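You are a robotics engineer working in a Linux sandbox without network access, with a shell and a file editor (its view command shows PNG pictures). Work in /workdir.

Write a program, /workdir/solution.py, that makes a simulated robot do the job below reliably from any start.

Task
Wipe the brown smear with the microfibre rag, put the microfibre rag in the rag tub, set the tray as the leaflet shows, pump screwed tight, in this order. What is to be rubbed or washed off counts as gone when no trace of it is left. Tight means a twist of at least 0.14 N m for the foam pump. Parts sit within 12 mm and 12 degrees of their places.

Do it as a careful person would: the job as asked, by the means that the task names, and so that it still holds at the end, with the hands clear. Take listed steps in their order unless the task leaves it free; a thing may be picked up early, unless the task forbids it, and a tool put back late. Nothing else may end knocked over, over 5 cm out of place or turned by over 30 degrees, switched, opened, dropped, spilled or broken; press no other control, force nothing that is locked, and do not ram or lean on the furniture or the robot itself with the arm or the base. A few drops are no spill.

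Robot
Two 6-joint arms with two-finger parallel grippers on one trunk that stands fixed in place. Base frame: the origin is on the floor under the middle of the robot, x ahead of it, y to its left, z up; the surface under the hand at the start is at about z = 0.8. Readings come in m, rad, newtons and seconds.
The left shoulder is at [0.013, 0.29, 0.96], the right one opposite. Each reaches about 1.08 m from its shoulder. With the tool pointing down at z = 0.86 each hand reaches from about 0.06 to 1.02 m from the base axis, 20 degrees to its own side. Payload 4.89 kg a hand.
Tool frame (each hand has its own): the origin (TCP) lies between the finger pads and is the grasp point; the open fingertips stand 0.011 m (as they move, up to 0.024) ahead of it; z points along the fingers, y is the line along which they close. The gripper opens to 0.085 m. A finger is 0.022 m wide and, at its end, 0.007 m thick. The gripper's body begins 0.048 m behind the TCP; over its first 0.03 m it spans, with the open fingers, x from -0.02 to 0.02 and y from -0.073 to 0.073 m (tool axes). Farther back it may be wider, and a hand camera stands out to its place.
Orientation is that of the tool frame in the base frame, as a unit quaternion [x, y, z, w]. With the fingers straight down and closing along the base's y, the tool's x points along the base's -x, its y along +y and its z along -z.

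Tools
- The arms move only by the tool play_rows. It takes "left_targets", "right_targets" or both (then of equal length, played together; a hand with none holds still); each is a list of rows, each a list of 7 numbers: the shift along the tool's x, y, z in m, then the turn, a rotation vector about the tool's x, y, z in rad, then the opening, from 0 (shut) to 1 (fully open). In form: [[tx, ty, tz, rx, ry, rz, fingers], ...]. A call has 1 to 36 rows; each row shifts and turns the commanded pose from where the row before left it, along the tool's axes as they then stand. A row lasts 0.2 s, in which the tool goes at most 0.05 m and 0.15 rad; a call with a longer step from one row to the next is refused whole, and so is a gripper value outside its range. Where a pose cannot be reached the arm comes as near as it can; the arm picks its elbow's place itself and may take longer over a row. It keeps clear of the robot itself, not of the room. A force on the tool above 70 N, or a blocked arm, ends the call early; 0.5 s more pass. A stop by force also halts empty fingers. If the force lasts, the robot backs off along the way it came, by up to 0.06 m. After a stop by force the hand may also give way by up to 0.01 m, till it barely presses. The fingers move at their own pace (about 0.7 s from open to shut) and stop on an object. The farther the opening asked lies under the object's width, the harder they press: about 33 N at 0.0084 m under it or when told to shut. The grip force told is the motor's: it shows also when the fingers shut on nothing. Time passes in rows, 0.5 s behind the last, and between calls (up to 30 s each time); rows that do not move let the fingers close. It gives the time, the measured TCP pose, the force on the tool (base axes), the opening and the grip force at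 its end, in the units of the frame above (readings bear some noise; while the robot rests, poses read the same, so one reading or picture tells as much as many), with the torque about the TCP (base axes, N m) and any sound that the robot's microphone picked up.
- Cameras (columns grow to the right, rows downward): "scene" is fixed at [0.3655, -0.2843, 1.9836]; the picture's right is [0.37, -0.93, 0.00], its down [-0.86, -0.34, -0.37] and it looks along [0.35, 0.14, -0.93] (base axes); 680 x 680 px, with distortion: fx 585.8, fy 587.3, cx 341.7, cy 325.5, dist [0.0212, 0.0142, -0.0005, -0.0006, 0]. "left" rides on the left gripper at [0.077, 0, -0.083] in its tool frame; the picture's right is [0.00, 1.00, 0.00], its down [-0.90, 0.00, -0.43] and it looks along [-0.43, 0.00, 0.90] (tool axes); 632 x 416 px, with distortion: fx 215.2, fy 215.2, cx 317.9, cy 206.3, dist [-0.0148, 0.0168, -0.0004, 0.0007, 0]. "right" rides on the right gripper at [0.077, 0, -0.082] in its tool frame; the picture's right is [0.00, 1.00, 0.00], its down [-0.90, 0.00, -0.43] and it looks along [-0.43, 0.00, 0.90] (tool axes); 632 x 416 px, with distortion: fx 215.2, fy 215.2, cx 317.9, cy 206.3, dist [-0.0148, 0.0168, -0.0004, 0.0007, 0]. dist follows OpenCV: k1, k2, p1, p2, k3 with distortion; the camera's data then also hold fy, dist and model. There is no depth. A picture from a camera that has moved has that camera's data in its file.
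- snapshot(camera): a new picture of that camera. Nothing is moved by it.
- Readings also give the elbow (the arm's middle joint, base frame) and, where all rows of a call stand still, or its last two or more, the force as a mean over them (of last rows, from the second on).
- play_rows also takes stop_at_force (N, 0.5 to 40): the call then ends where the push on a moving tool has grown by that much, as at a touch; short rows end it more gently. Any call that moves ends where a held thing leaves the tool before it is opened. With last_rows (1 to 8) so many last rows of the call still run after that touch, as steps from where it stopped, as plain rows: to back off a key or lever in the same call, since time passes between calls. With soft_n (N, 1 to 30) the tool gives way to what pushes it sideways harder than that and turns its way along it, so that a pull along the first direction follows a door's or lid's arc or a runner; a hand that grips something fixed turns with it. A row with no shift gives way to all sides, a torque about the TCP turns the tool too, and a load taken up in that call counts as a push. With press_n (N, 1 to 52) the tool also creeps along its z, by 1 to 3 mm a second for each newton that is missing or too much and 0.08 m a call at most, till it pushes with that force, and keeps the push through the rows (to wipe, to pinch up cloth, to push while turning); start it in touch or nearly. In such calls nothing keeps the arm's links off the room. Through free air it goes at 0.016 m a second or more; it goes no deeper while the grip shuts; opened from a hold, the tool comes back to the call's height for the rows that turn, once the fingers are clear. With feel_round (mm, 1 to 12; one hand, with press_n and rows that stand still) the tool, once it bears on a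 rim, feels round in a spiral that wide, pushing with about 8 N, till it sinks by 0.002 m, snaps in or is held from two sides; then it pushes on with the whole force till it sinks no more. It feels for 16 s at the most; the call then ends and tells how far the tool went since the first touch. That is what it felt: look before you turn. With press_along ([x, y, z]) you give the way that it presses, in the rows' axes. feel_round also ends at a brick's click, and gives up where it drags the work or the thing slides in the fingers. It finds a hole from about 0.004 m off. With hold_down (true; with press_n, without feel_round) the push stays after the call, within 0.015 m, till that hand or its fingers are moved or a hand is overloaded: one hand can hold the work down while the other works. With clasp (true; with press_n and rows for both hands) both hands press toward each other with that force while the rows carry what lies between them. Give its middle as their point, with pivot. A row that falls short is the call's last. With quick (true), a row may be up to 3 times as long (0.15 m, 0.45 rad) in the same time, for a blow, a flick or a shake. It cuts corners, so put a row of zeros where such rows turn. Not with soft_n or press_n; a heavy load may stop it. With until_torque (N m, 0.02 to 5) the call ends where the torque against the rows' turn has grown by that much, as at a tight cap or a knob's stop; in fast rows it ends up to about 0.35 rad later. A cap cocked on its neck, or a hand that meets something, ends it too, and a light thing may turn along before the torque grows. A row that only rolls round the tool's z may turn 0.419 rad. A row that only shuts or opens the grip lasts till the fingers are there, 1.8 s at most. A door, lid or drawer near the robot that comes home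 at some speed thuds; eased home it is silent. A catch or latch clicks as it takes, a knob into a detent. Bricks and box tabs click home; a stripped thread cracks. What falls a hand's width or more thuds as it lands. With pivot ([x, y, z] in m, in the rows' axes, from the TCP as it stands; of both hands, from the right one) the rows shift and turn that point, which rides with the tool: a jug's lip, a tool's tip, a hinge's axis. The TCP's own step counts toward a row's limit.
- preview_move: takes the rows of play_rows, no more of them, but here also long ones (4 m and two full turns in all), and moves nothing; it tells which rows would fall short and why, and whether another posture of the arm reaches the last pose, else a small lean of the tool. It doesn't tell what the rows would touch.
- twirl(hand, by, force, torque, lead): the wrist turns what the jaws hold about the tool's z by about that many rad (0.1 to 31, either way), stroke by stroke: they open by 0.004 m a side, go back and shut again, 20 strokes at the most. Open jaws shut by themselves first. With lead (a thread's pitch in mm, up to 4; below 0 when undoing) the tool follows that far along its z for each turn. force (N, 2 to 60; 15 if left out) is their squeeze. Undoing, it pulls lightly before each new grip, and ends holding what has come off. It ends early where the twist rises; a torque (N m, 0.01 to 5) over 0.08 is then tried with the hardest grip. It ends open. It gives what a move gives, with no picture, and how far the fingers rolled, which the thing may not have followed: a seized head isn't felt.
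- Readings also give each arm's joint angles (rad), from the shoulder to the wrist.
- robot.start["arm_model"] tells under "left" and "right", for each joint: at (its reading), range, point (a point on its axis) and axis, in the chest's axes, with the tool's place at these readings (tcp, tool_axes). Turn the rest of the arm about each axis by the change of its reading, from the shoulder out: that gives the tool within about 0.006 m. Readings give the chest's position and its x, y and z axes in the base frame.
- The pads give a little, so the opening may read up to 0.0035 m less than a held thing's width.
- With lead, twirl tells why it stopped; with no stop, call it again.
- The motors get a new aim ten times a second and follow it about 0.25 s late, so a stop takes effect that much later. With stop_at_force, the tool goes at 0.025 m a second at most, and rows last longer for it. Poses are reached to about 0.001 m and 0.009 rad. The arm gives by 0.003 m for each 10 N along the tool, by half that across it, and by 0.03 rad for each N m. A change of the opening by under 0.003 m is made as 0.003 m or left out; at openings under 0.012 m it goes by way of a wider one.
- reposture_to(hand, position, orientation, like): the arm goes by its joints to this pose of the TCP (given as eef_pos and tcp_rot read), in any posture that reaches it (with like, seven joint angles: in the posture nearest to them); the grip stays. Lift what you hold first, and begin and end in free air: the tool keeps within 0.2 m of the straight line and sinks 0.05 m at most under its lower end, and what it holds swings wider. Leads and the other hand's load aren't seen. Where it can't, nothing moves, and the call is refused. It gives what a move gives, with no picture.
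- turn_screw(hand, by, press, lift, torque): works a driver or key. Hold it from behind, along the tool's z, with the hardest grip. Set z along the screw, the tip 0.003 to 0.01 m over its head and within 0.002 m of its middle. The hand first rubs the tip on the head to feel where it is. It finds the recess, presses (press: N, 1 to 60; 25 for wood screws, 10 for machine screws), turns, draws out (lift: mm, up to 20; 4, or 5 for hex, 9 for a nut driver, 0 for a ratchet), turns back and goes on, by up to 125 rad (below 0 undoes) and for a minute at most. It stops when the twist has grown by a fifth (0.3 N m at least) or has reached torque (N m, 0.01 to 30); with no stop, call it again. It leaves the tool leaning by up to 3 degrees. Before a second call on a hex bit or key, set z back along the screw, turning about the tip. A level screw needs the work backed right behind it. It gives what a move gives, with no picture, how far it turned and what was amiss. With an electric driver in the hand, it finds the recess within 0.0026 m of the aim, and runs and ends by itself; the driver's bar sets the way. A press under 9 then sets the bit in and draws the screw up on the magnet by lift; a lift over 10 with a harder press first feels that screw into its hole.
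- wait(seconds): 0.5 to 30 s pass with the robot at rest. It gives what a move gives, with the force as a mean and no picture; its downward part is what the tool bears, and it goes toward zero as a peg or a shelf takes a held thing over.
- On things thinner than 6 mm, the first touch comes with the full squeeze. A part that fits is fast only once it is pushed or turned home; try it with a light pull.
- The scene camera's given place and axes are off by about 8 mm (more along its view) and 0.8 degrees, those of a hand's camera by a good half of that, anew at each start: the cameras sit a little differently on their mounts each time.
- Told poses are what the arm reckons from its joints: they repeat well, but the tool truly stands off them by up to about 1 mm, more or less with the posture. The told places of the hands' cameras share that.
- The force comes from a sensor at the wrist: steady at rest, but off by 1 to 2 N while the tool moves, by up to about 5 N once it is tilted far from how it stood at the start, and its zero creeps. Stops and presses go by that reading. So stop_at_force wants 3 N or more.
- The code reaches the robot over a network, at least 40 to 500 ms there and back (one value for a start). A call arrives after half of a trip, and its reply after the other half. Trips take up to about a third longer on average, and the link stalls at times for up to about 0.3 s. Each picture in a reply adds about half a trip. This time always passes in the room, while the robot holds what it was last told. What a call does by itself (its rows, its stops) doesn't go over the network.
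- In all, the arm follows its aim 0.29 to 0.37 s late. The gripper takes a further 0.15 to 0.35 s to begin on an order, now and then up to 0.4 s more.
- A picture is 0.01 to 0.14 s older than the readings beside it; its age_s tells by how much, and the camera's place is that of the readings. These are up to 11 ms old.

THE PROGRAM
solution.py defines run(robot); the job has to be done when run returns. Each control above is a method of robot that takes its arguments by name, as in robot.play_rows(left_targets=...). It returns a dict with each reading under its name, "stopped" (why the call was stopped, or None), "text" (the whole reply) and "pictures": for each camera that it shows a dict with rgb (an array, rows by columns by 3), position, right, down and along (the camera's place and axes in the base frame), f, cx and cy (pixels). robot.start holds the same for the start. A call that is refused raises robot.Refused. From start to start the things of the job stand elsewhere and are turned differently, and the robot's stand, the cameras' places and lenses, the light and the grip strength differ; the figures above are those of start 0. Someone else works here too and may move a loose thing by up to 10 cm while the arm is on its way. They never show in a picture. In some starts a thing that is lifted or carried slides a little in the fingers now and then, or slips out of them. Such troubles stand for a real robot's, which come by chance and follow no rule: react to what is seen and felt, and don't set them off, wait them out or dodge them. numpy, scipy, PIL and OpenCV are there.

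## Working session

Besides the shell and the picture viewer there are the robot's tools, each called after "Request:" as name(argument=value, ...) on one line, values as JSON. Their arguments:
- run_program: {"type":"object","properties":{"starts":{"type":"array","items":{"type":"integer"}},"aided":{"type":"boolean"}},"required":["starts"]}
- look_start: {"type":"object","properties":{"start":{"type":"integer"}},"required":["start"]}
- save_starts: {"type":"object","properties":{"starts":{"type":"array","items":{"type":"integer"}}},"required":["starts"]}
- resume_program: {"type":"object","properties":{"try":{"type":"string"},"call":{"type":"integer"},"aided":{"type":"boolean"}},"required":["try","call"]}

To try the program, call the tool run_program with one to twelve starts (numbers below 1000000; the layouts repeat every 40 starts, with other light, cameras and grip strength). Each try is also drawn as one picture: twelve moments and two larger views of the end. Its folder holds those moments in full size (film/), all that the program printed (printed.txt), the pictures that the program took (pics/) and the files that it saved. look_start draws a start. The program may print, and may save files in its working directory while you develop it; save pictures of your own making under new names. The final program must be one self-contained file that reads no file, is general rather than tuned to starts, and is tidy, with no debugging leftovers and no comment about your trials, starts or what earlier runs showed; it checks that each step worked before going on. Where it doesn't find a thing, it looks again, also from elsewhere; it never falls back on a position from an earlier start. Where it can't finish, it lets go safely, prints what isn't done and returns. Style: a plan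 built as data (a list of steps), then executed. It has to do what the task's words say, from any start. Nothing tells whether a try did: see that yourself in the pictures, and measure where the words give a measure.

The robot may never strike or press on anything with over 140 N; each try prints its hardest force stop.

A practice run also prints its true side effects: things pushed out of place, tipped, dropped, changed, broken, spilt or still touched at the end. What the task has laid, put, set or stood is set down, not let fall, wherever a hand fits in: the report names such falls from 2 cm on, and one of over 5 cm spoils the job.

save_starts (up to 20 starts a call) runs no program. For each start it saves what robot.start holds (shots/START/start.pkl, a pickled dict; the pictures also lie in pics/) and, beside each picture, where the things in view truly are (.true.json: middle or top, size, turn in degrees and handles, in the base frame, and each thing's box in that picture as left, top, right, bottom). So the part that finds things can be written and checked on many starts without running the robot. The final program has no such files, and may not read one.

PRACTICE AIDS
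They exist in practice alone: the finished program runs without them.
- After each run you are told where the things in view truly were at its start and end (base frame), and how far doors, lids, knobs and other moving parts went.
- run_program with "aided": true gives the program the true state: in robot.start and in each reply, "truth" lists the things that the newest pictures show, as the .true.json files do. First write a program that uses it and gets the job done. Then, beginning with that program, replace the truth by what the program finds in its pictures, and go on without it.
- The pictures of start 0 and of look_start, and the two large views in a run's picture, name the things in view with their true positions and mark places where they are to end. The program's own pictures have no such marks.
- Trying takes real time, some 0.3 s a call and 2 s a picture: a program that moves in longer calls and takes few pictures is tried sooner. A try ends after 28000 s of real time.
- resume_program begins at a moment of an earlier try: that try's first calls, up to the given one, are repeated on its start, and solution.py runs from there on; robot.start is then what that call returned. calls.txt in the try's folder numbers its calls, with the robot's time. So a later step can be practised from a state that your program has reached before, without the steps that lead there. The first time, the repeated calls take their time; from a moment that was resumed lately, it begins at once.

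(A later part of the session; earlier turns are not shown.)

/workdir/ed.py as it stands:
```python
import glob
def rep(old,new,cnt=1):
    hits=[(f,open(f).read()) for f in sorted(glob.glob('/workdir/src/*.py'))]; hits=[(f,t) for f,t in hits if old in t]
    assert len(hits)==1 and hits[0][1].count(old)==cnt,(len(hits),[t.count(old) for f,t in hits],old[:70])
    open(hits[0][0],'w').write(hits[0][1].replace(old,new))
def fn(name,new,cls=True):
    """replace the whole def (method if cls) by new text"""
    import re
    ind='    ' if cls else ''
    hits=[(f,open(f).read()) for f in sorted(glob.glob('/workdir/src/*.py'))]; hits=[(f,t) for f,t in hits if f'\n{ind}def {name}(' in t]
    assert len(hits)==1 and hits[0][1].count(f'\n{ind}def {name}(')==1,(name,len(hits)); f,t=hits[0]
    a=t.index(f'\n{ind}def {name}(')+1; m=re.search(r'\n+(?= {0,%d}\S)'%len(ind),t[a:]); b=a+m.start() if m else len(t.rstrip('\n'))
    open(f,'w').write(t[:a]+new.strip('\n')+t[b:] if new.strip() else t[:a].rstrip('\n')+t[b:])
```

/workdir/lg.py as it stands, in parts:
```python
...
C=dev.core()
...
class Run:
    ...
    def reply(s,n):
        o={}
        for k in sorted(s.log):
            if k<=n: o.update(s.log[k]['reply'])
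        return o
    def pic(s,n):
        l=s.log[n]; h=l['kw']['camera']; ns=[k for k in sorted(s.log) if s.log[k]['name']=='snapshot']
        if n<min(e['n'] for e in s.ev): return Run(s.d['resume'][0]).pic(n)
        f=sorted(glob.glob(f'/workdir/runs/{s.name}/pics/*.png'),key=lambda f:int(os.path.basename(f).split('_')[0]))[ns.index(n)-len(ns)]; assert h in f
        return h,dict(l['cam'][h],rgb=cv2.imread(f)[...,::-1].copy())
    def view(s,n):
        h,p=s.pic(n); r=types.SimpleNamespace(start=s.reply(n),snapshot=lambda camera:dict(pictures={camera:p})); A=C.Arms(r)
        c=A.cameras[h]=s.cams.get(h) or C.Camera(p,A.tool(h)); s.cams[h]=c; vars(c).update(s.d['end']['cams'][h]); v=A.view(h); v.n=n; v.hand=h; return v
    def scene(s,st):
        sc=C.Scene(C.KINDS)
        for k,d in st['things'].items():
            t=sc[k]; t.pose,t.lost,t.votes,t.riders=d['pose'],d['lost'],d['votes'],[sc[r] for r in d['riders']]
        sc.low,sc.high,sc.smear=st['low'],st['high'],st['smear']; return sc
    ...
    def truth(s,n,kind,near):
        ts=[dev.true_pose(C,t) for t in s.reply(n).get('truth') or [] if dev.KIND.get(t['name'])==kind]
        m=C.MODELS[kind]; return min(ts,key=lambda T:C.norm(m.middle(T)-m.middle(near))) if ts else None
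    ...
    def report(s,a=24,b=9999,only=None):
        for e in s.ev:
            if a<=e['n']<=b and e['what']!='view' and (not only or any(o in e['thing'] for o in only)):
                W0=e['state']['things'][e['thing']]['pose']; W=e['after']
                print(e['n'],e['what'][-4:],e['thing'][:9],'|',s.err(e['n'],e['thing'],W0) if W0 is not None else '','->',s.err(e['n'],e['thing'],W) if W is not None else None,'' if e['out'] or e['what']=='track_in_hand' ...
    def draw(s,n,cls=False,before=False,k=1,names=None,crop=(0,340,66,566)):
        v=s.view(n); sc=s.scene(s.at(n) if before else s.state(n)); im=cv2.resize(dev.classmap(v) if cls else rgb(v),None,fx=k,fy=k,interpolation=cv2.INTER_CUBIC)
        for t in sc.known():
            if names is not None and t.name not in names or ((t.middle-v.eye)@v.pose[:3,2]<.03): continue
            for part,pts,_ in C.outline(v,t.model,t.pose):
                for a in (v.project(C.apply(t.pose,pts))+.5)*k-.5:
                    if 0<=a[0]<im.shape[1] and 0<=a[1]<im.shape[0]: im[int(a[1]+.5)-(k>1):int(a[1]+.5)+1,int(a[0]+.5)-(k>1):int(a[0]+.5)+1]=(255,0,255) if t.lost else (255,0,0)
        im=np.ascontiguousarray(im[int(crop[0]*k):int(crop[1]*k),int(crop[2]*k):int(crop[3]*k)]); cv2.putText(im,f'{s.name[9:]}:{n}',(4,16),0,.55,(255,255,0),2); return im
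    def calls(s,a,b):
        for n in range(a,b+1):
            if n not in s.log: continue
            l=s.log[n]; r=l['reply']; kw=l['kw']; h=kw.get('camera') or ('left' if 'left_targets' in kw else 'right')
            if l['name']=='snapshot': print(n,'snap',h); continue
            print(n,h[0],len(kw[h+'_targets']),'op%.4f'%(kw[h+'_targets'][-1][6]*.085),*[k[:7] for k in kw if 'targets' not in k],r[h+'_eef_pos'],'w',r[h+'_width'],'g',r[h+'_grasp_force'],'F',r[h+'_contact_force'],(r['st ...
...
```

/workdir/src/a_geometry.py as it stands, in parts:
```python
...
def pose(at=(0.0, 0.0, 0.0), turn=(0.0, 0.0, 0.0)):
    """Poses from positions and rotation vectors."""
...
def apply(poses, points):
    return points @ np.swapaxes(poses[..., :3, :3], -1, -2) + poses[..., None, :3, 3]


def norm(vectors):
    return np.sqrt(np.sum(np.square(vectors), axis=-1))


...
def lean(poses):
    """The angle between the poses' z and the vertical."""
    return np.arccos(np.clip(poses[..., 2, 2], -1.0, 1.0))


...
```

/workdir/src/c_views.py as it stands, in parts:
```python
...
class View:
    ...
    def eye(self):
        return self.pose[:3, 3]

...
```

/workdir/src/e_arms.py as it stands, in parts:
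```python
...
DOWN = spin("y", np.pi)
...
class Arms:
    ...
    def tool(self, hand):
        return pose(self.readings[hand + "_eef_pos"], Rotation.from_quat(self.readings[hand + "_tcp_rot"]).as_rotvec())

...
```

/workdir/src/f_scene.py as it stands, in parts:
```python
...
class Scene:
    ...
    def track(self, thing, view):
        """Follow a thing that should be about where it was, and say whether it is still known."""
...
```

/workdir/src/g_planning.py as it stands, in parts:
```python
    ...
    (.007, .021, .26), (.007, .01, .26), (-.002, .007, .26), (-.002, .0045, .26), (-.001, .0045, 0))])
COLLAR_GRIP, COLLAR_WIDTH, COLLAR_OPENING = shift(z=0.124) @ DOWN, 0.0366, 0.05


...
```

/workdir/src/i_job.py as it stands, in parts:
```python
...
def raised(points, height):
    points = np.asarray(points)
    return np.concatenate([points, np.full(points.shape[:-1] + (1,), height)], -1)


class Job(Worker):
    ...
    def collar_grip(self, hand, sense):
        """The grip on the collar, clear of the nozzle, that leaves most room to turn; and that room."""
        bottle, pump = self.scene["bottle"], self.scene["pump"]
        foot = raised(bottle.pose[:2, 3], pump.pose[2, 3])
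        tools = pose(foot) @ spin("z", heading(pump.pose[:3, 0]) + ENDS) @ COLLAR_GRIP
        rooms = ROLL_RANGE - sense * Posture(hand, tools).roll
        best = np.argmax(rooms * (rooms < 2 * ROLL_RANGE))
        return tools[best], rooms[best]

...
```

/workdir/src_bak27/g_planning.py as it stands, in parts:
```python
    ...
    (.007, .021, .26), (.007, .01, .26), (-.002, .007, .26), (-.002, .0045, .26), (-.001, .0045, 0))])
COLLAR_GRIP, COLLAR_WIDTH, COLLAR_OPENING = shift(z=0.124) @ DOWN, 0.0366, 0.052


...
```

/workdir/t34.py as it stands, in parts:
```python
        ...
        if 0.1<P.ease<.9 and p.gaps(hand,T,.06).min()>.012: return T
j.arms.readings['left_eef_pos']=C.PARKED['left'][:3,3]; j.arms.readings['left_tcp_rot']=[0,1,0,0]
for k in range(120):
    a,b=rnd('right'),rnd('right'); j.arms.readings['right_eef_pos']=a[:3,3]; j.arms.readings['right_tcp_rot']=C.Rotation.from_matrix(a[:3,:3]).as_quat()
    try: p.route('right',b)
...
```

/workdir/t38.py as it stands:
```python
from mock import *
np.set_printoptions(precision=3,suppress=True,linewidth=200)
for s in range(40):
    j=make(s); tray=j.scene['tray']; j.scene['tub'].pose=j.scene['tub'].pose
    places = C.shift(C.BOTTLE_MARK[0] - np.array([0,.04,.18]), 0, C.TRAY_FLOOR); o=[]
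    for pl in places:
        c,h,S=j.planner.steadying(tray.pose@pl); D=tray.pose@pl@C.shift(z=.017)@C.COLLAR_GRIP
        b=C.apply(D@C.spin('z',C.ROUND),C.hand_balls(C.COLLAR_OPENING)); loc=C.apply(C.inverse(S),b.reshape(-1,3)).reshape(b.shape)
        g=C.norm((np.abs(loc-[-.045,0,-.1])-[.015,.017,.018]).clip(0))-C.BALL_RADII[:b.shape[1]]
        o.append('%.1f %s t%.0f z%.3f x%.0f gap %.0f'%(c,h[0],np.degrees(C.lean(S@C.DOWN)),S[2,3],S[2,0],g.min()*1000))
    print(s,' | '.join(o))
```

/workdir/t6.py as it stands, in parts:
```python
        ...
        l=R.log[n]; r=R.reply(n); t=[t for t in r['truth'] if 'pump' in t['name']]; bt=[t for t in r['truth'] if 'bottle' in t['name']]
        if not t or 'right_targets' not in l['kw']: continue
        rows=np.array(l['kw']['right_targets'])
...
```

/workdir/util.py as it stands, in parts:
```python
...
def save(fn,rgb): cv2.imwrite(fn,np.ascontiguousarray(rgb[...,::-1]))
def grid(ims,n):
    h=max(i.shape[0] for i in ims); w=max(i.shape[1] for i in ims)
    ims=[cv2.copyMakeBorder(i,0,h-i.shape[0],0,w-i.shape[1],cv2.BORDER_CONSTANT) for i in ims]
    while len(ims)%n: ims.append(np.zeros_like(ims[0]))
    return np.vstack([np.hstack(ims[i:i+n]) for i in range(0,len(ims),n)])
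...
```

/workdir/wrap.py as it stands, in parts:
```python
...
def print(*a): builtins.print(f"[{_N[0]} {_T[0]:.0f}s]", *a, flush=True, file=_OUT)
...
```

```bash
cd /workdir && export OMP_NUM_THREADS=1 && grep "take \|done\|setback" runs/030_start1079/out.txt | sed -n 8,18p | cut -c1-150; python - <<'EOF'
from lg import *
R=Run('030_start1079'); R.report(125,185,['pump','bottle']); R.calls(150,186)
ns=[n for n in range(150,182) if R.log[n]['name']=='snapshot']; print(ns)
save('v/a.png',grid([R.draw(n,k=1.5,crop=(60,400,130,500)) for n in ns[:6]],3))
EOF
```

```text
[89 226s] done: put the rag in the tub
[89 226s] done: leave the tub in its place
[89 226s] done: leave the tray in its place
[95 242s] take bottle right cost 0.15 w 0.054 tilt 0 roll 0.9 to the tray
[107 264s] done: stand the bottle on the tray
[115 296s] take pump right cost 7.96 w 0.0044 tilt 35 roll -1.0 to None
[137 338s] take pump right cost 2.08 w 0.0366 tilt 43 roll -1.9 to the bottle
[152 372s] done: put the pump in the bottle
[168 406s] setback (screw the pump tight): the pump was not gripped: stopped in row 13 (right hand): the force on the tool changed by as much as was a
[216 526s] done: screw the pump tight
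[216 526s] done: put the bottle in its place
127 rack pump | 2.9,1.0,2.9 180d lean93/93 -> 2.9,1.0,2.9 180d lean93/93 LOST
127 rack pump | 2.9,1.0,2.9 180d lean93/93 -> 2.9,1.0,2.9 180d lean93/93 LOST
129 rack pump | 2.9,1.0,2.9 180d lean93/93 -> 2.9,1.0,2.9 180d lean93/93 LOST
131 rack pump | 2.9,1.0,2.9 180d lean93/93 -> 2.9,1.0,2.9 180d lean93/93 LOST
133 rack pump | 2.9,1.0,2.9 180d lean93/93 -> 2.9,1.0,2.9 180d lean93/93 LOST
133 cate pump | 2.9,1.0,2.9 180d lean93/93 -> -1.4,1.4,2.1 170d lean93/93 
135 rack pump | -1.4,1.4,2.1 170d lean93/93 -> -1.0,2.1,1.3 164d lean93/93 
137 rack pump | -1.0,2.1,1.3 164d lean93/93 -> -0.2,1.1,1.0 162d lean93/93 
142 hand pump | -1.2,1.8,-0.0 162d lean93/93 -> -1.3,0.9,0.3 162d lean93/93 
147 hand pump | 0.8,-0.5,-0.4 0d -> 0.7,-0.5,-0.3 1d 
147 rack bottle | -0.2,0.6,0.5 1d -> 0.2,0.4,0.5 1d 
147 rack bottle | 0.2,0.4,0.5 1d -> 0.7,-0.4,0.5 1d 
152 rack pump | 3.7,-0.5,-2.5 1d -> -1.7,1.8,-2.5 1d 
155 rack bottle | 3.7,-0.4,0.5 1d -> 4.1,-3.9,0.5 1d 
160 rack pump | -2.7,1.8,-2.5 1d -> 1.0,1.9,-2.5 3d 
171 rack bottle | 3.1,-4.9,0.5 1d -> 2.9,-5.0,0.5 1d 
176 rack pump | 2.0,1.9,-2.5 2d -> 1.7,1.9,-2.5 2d 
183 rack pump | 3.2,1.6,-2.3 3d -> 1.6,-0.5,-2.3 5d 
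150 r 1 op0.0624 [0.8134, -0.1087, 0.9393] w 0.0619 g 0.1 F [0.9, -0.2, -0.5] 
151 r 4 op0.0624 [0.8306, -0.1714, 0.9944] w 0.0624 g 0.1 F [0.8, 0.1, -0.9] 
152 snap right
153 r 13 op0.0624 [0.3596, -0.4193, 1.1191] w 0.0624 g 0.0 F [-0.1, -1.1, 0.2] 
154 l 13 op0.0800 [0.7485, -0.0312, 0.909] w 0.0804 g 0.1 F [3.0, 1.7, -1.3] 
155 snap left
156 l 3 op0.0800 [0.7616, -0.0485, 0.9017] w 0.0804 g 0.0 F [2.8, 1.2, -0.8] 
157 l 13 op0.0800 stop_at [0.8031, -0.0929, 0.8792] w 0.0804 g 0.0 F [1.7, 0.3, -0.6] 
158 l 1 op0.0420 [0.8039, -0.0921, 0.8792] w 0.0524 g 29.3 F [1.9, 1.3, -0.4] 
159 r 14 op0.0500 [0.8101, -0.0997, 1.0346] w 0.0501 g 0.1 F [-0.3, -1.0, 0.3] 
160 snap right
161 r 1 op0.0500 [0.8119, -0.1021, 1.0338] w 0.0504 g 0.0 F [0.2, -0.6, 0.3] 
162 r 3 op0.0500 [0.812, -0.1021, 1.014] w 0.0501 g 0.1 F [0.2, -0.6, 0.3] 
163 r 13 op0.0500 stop_at [0.8122, -0.102, 0.9502] w 0.0504 g 0.1 F [-0.2, -0.6, 0.7] stopped in row 13 (right hand): the force on the tool changed by as mu
164 r 1 op0.0500 [0.8122, -0.102, 0.9504] w 0.0504 g 0.1 F [-0.1, -0.7, 0.5] 
165 r 4 op0.0500 [0.8124, -0.102, 1.0341] w 0.0501 g 0.0 F [0.2, -0.7, 0.0] 
166 l 1 op0.0800 [0.8036, -0.0921, 0.8792] w 0.0801 g 0.1 F [2.7, 1.6, -0.7] 
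167 l 4 op0.0800 [0.7479, -0.0346, 0.9084] w 0.0801 g 0.1 F [2.3, 1.2, -1.2] 
168 l 13 op0.0800 [0.3311, 0.2507, 1.1205] w 0.0801 g 0.0 F [0.0, -0.1, -0.2] 
169 r 14 op0.0500 [0.3596, -0.4199, 1.1192] w 0.0504 g 0.1 F [0.3, -0.9, 0.0] 
170 l 14 op0.0800 [0.7488, -0.034, 0.91] w 0.0801 g 0.2 F [1.9, 1.3, -0.7] 
171 snap left
172 l 3 op0.0800 [0.7615, -0.0492, 0.901] w 0.0801 g 0.1 F [2.3, 0.8, 0.0] 
173 l 13 op0.0800 stop_at [0.8021, -0.0921, 0.8789] w 0.0801 g 0.0 F [2.3, 1.4, -0.3] 
174 l 1 op0.0420 [0.8021, -0.092, 0.8791] w 0.0521 g 31.0 F [2.9, 1.1, 0.2] 
175 r 14 op0.0500 [0.8129, -0.1035, 1.0337] w 0.0501 g 0.1 F [0.1, -0.9, 0.5] 
176 snap right
177 r 3 op0.0500 [0.8119, -0.103, 1.0135] w 0.0501 g 0.2 F [0.1, -0.7, 0.4] 
178 r 13 op0.0500 stop_at [0.8106, -0.1015, 0.9481] w 0.0501 g 0.0 F [0.0, -0.6, 0.3] 
179 r 1 op0.0246 [0.81, -0.1002, 0.9493] w 0.0372 g 31.1 F [-2.3, 3.1, 2.5] 
180 r 7 op0.0246 [0.8106, -0.1003, 0.9495] w 0.0372 g 30.6 F [-2.1, 2.6, 2.9] 
181 r 1 op0.0500 [0.8099, -0.0989, 0.949] w 0.0501 g 0.0 F [0.0, -0.9, 0.2] 
182 r 4 op0.0500 [0.8107, -0.1011, 1.0329] w 0.0501 g 0.2 F [0.3, -0.7, -0.3] 
183 snap right
184 r 1 op0.0500 [0.8118, -0.1025, 1.0338] w 0.0501 g 0.1 F [0.1, -0.9, 0.0] 
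185 r 3 op0.0500 [0.8116, -0.1015, 1.0148] w 0.0501 g 0.1 F [0.4, -0.5, 0.5] 
186 r 14 op0.0500 stop_at [0.8121, -0.1015, 0.9488] w 0.0501 g 0.1 F [0.2, -1.0, 0.4] 
[152, 155, 160, 171, 176]
```

View /workdir/v/a.png

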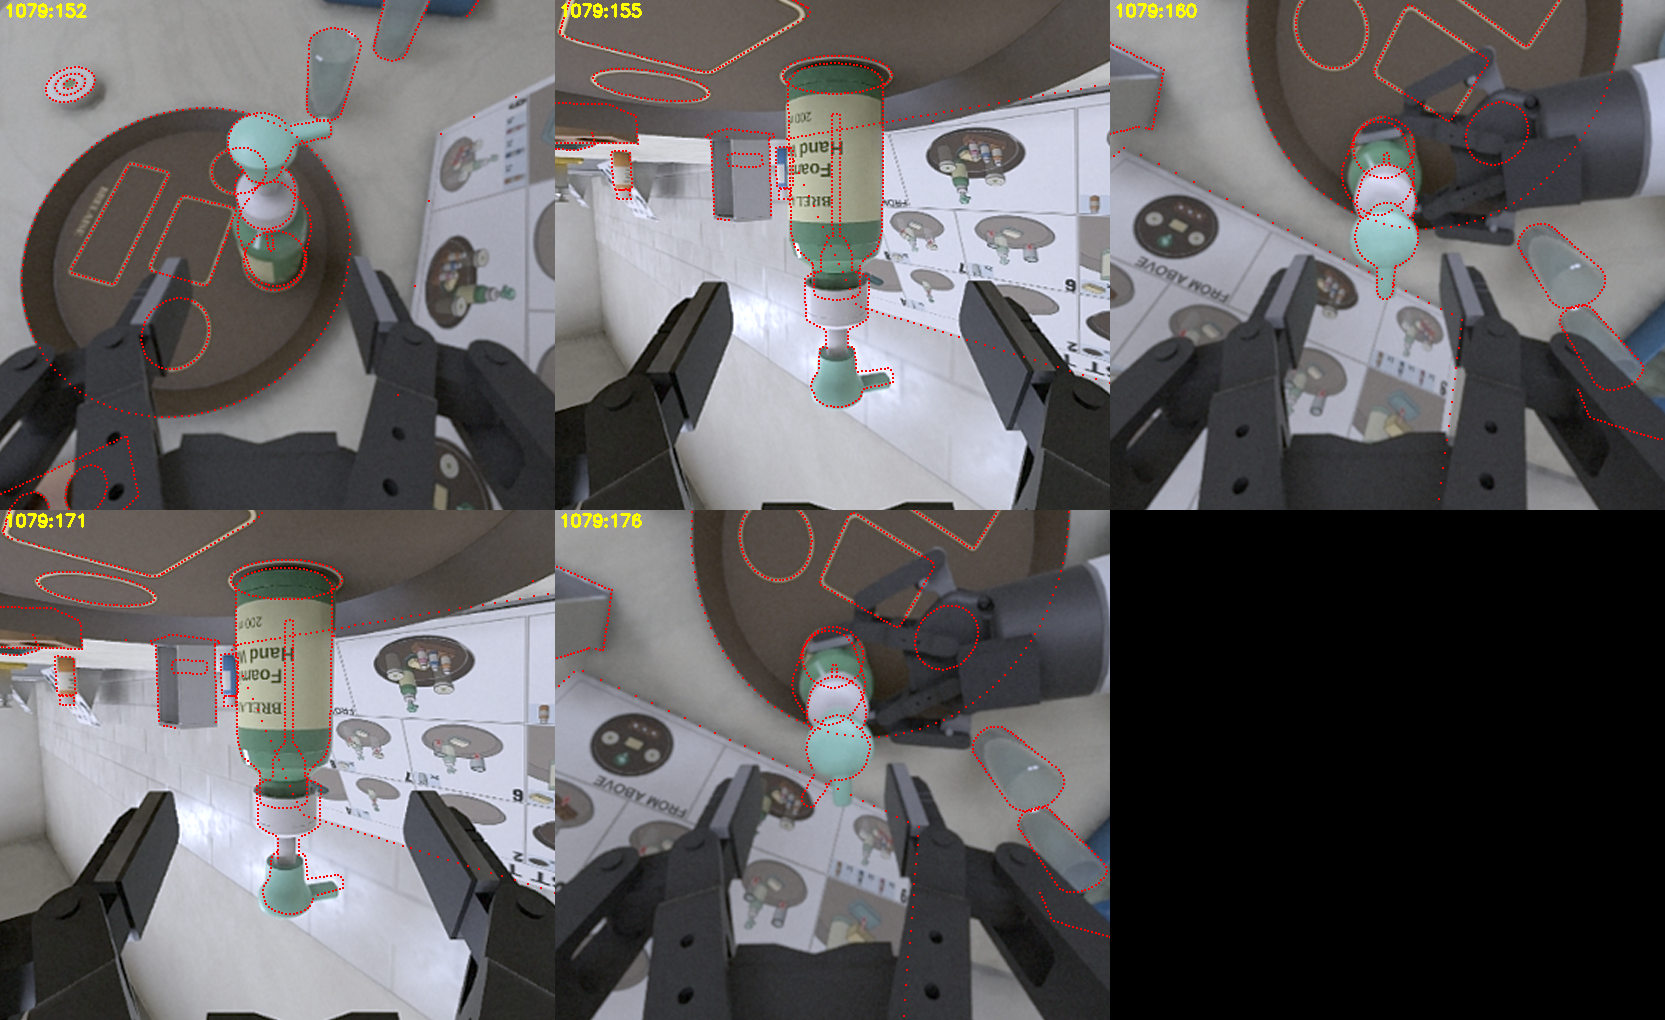

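```bash
cd /workdir && export OMP_NUM_THREADS=1 && cat > t41.py <<'EOF'
from lg import *
np.set_printoptions(precision=1,suppress=True,linewidth=200)
for d in sorted(sum([glob.glob(f'runs/{a}*/log.pkl') for a in sys.argv[1:]],[])):
    R=Run(d.split('/')[1]); ns=[n for n,l in R.log.items() if 'until_torque' in l['kw']]
    if not ns: continue
    eb=[e for e in R.ev if e['what']=='track' and e['thing']=='bottle' and e['n']<ns[0]][-1]
    ep=[e for e in R.ev if e['what']=='track' and e['thing']=='pump' and eb['n']<e['n']<ns[0]][-1]
    v=R.view(eb['n']); ax=v.tool[:2,2]/C.norm(v.tool[:2,2]); B=np.array([ax,[-ax[1],ax[0]]])
    def err(n,W): return B@(W[:2,3]-R.truth(n,'bottle',eb['after'])[:2,3])*1000
    sc=R.scene(ep['state']); v2=R.view(ep['n']); sc.track(sc['bottle'],v2)
    col=C.apply(ep['after'],np.array([[0,0,.105]]))[0]
    print(R.name[4:],'t%.0f'%np.degrees(C.lean(v.tool@C.DOWN)),'before',err(eb['n'],eb['state']['things']['bottle']['pose']),'after',err(eb['n'],eb['after']),'at driver',err(ep['n'],eb['after']),'pump',err(ep['n'],C.pose(col)),'top',err(ep['n'],sc['bottle'].pose))
EOF
python t41.py 030 029 028
```

```text
start1042 t60 before [0.  1.2] after [ 1. -0.] at driver [0.5 0.8] pump [-0.1  1.7] top [ 1.  -0.3]
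start1043 t60 before [-0.8  1.3] after [1.  0.6] at driver [1.  0.6] pump [-0.4 -0.1] top [ 0.2 -0.3]
start1046 t60 before [0.1 0.8] after [ 1.6 -0.8] at driver [1.2 0.1] pump [-0.3  0.7] top [-0.   0.8]
start1052 t60 before [ 0.1 -1. ] after [0.9 0.1] at driver [ 0.2 -0.7] pump [ 0.6 -0.7] top [ 0.8 -1.1]
start1061 t60 before [1.9 0.1] after [ 1.9 -0.2] at driver [1.4 0.6] pump [0.5 1.2] top [0.3 0.9]
start1062 t60 before [ 0.1 -2.1] after [ 1.9 -0.9] at driver [ 1.5 -0. ] pump [-0.1 -0.1] top [-0.7  0.1]
start1066 t60 before [-2.  -1.7] after [-0.3 -0.3] at driver [-0.3 -0.3] pump [-0.2 -1.6] top [-0.2 -1. ]
start1040 t60 before [0.5 0.4] after [0.4 0.2] at driver [0.4 0.2] pump [2.1 0.5] top [ 0.9 -0.4]
start1041 t60 before [0.7 1.1] after [-0.1  0.4] at driver [-0.1  0.4] pump [0.6 0.4] top [-0.1  0.4]
start1045 t60 before [-0.6  2.1] after [ 0.4 -0.2] at driver [ 0.4 -0.2] pump [-0.3  1.1] top [-0.5 -0.1]
start1047 t60 before [-0.4  0.5] after [ 0.7 -0.2] at driver [-0.  1.] pump [-1.4  0.5] top [-0.  1.]
start1050 t60 before [1.6 0.1] after [1.1 0.6] at driver [ 0.9 -0.3] pump [-0.3 -0.2] top [-0.2  0. ]
start1057 t60 before [ 0.9 -1.5] after [ 1.7 -0.6] at driver [ 0.3 -0.4] pump [-0.1  0.6] top [-0.1  0.4]
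start1067 t60 before [0.2 0.2] after [-0.3  0.1] at driver [-0.   1.1] pump [ 1.2 -0.2] top [0.5 1.5]
start1072 t60 before [-1.9  0.6] after [-1.3 -0.1] at driver [-1.3 -0.1] pump [0.6 0.5] top [-1.3 -0.1]
start1079 t70 before [ 5.7 -1.2] after [ 5.6 -1.4] at driver [ 4.9 -0.8] pump [1.1 1.2] top [3.8 0.9]
start1081 t60 before [-0.  -0.3] after [ 0.7 -0.4] at driver [0.2 0.4] pump [-1.1  1.3] top [-0.7  1.4]
start1083 t70 before [0.8 0.3] after [0.2 0.7] at driver [-0.1  2.1] pump [-0.2  0.5] top [-0.5 -0.7]
start1086 t70 before [-0.6 -1.6] after [ 0.6 -0.5] at driver [ 1.2 -1.3] pump [ 0.8 -1. ] top [ 0.6 -0.9]
start1106 t70 before [ 1.8 -0.3] after [ 1.3 -0.1] at driver [ 1.3 -0.1] pump [ 0.9 -0.8] top [ 0.3 -0.4]
start1108 t60 before [1.4 0.7] after [2.  0.5] at driver [1.1 0.3] pump [1.3 0.5] top [ 1.2 -0.1]
start1112 t69 before [ 4.1 -1. ] after [ 3.6 -0. ] at driver [ 3.6 -0. ] pump [ 1.8 -2. ] top [ 1.7 -0.4]
start1114 t70 before [-0.   0.2] after [ 1.9 -0.3] at driver [1.2 0.4] pump [2.4 2.4] top [1.  0.9]
```

```bash
cd /workdir && export OMP_NUM_THREADS=1 && python - <<'EOF'
from ed import *
rep('@ DOWN, 0.0366, 0.05\n','@ DOWN, 0.0366, 0.052\n')
rep('foot = raised(bottle.pose[:2, 3], pump.pose[2, 3])','foot = raised((bottle.pose + 2 * pump.pose)[:2, 3] / 3, pump.pose[2, 3])')
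EOF
python t38.py | sed 's/ x-1//g' | awk '{print $1,$2,$4,$(NF-5)}' | tr '\n' ';'; python - <<'EOF'
from lg import *
for nm in ('030_start1079','030_start1112','030_start1114'):
    R=Run(nm); ns=[n for n,l in R.log.items() if 'until_torque' in l['kw']]
    print(nm,[ (n,R.reply(n-1)['right_eef_pos' if 'right_targets' in R.log[n]['kw'] else 'left_eef_pos'],R.reply(n)['right_eef_pos' if 'right_targets' in R.log[n]['kw'] else 'left_eef_pos']) for n in ns], R.truth(ns[0],'bottle',np.eye(4))[:3,3])
EOF
```

```text
0 3.4 t70 2.5;1 4.2 t70 2.5;2 2.9 t60 2.5;3 2.9 t70 2.5;4 2.9 t70 2.5;5 2.7 t70 2.6;6 inf t110 2.5;7 3.4 t70 2.6;8 3.4 t70 2.5;9 2.9 t60 2.5;10 4.1 t70 2.5;11 3.7 t70 2.5;12 2.7 t70 2.5;13 3.4 t70 2.5;14 4.0 t70 2.5;15 3.5 t70 2.5;16 2.9 t60 2.5;17 3.0 t60 2.5;18 3.9 t70 2.5;19 4.0 t70 2.5;20 4.4 t60 2.5;21 3.0 t60 2.5;22 2.9 t60 2.5;23 3.4 t70 2.5;24 3.2 t60 2.5;25 4.3 t70 2.5;26 inf t110 2.5;27 3.4 t70 2.6;28 4.5 t60 2.5;29 3.8 t70 2.5;30 3.9 t70 2.5;31 3.5 t70 2.5;32 inf t110 2.5;33 3.4 t70 2.5;34 5.3 t60 2.5;35 4.4 t60 2.5;36 3.7 t70 2.5;37 3.4 t70 2.5;38 3.5 t70 2.5;39 3.9 t70 2.5;030_start1079 [(188, [0.8115, -0.1003, 0.9492], [0.8096, -0.1002, 0.9479]), (195, [0.8102, -0.1007, 0.9474], [0.81, -0.1, 0.945]), (202, [0.8104, -0.1006, 0.9454], [0.8101, -0.1002, 0.9434]), (209, [0.8106, -0.1004, 0.944], [0.8105, -0.1002, 0.9435])] [ 0.811  -0.098   0.8045]
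030_start1112 [(141, [0.6884, -0.0424, 0.9488], [0.6868, -0.0424, 0.9469]), (148, [0.6883, -0.0425, 0.9483], [0.6869, -0.0423, 0.9462]), (155, [0.6891, -0.0428, 0.9456], [0.687, -0.0426, 0.9436])] [ 0.687  -0.043   0.8045]
030_start1114 [(178, [0.8596, -0.1172, 0.9495], [0.8596, -0.1166, 0.9475]), (185, [0.8599, -0.1171, 0.9464], [0.8601, -0.1168, 0.9442]), (192, [0.8601, -0.1169, 0.9461], [0.8599, -0.1168, 0.944]), (199, [0.8599, -0.1169, 0.943], [0.8601, -0.1165, 0.9426])] [ 0.859  -0.117   0.8035]
```

```bash
cd /workdir && python mk.py dev STOP_ON_FAIL=0 && wc -l solution.py && cat mk.py && cat ev.sh && ls runs | tail -20
```

```text
2302 lines
2302 solution.py
"""python mk.py final | python mk.py dev [LAST=n] [RESUME=('014_start0',3)] [STOP_ON_FAIL=0] [EXTRA=@file]"""
import sys,dev
src=dev.source()
if sys.argv[1]=='dev':
    o=dict(LAST='None',RESUME='None',STOP_ON_FAIL='1',EXTRA='None'); o.update(a.split('=',1) for a in sys.argv[2:])
    if o['EXTRA'].startswith('@'): o['EXTRA']=repr(open(o['EXTRA'][1:]).read())
    src+='\n'+''.join(f'{k} = {v}\n' for k,v in o.items())+open('/workdir/wrap.py').read()
open('/workdir/solution.py','w').write(src); compile(src,'solution.py','exec'); print(len(src.splitlines()),'lines')
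#!/bin/bash
# only the unusual lines
for d in runs/$1_start*; do echo -n "${d#*start}: "; grep -v "done: \|\] take " $d/out.txt | sed -e 's/ miniature//g; s/setback //; s/the //g; s/ [0-9]*s\]/]/; s/pump is tight after/tight/; s/, under a twist of//; s/ m from where it was//; s/NOT DONE \[\] //; s/ m above its place//' | tr '\n' ';' | cut -c1-${W:-700}; echo; done
028_start1057
028_start1061
028_start1062
028_start1066
029_start1040
029_start1041
029_start1045
029_start1047
029_start1050
029_start1057
029_start1067
029_start1072
030_start1079
030_start1081
030_start1083
030_start1086
030_start1106
030_start1108
030_start1112
030_start1114
```

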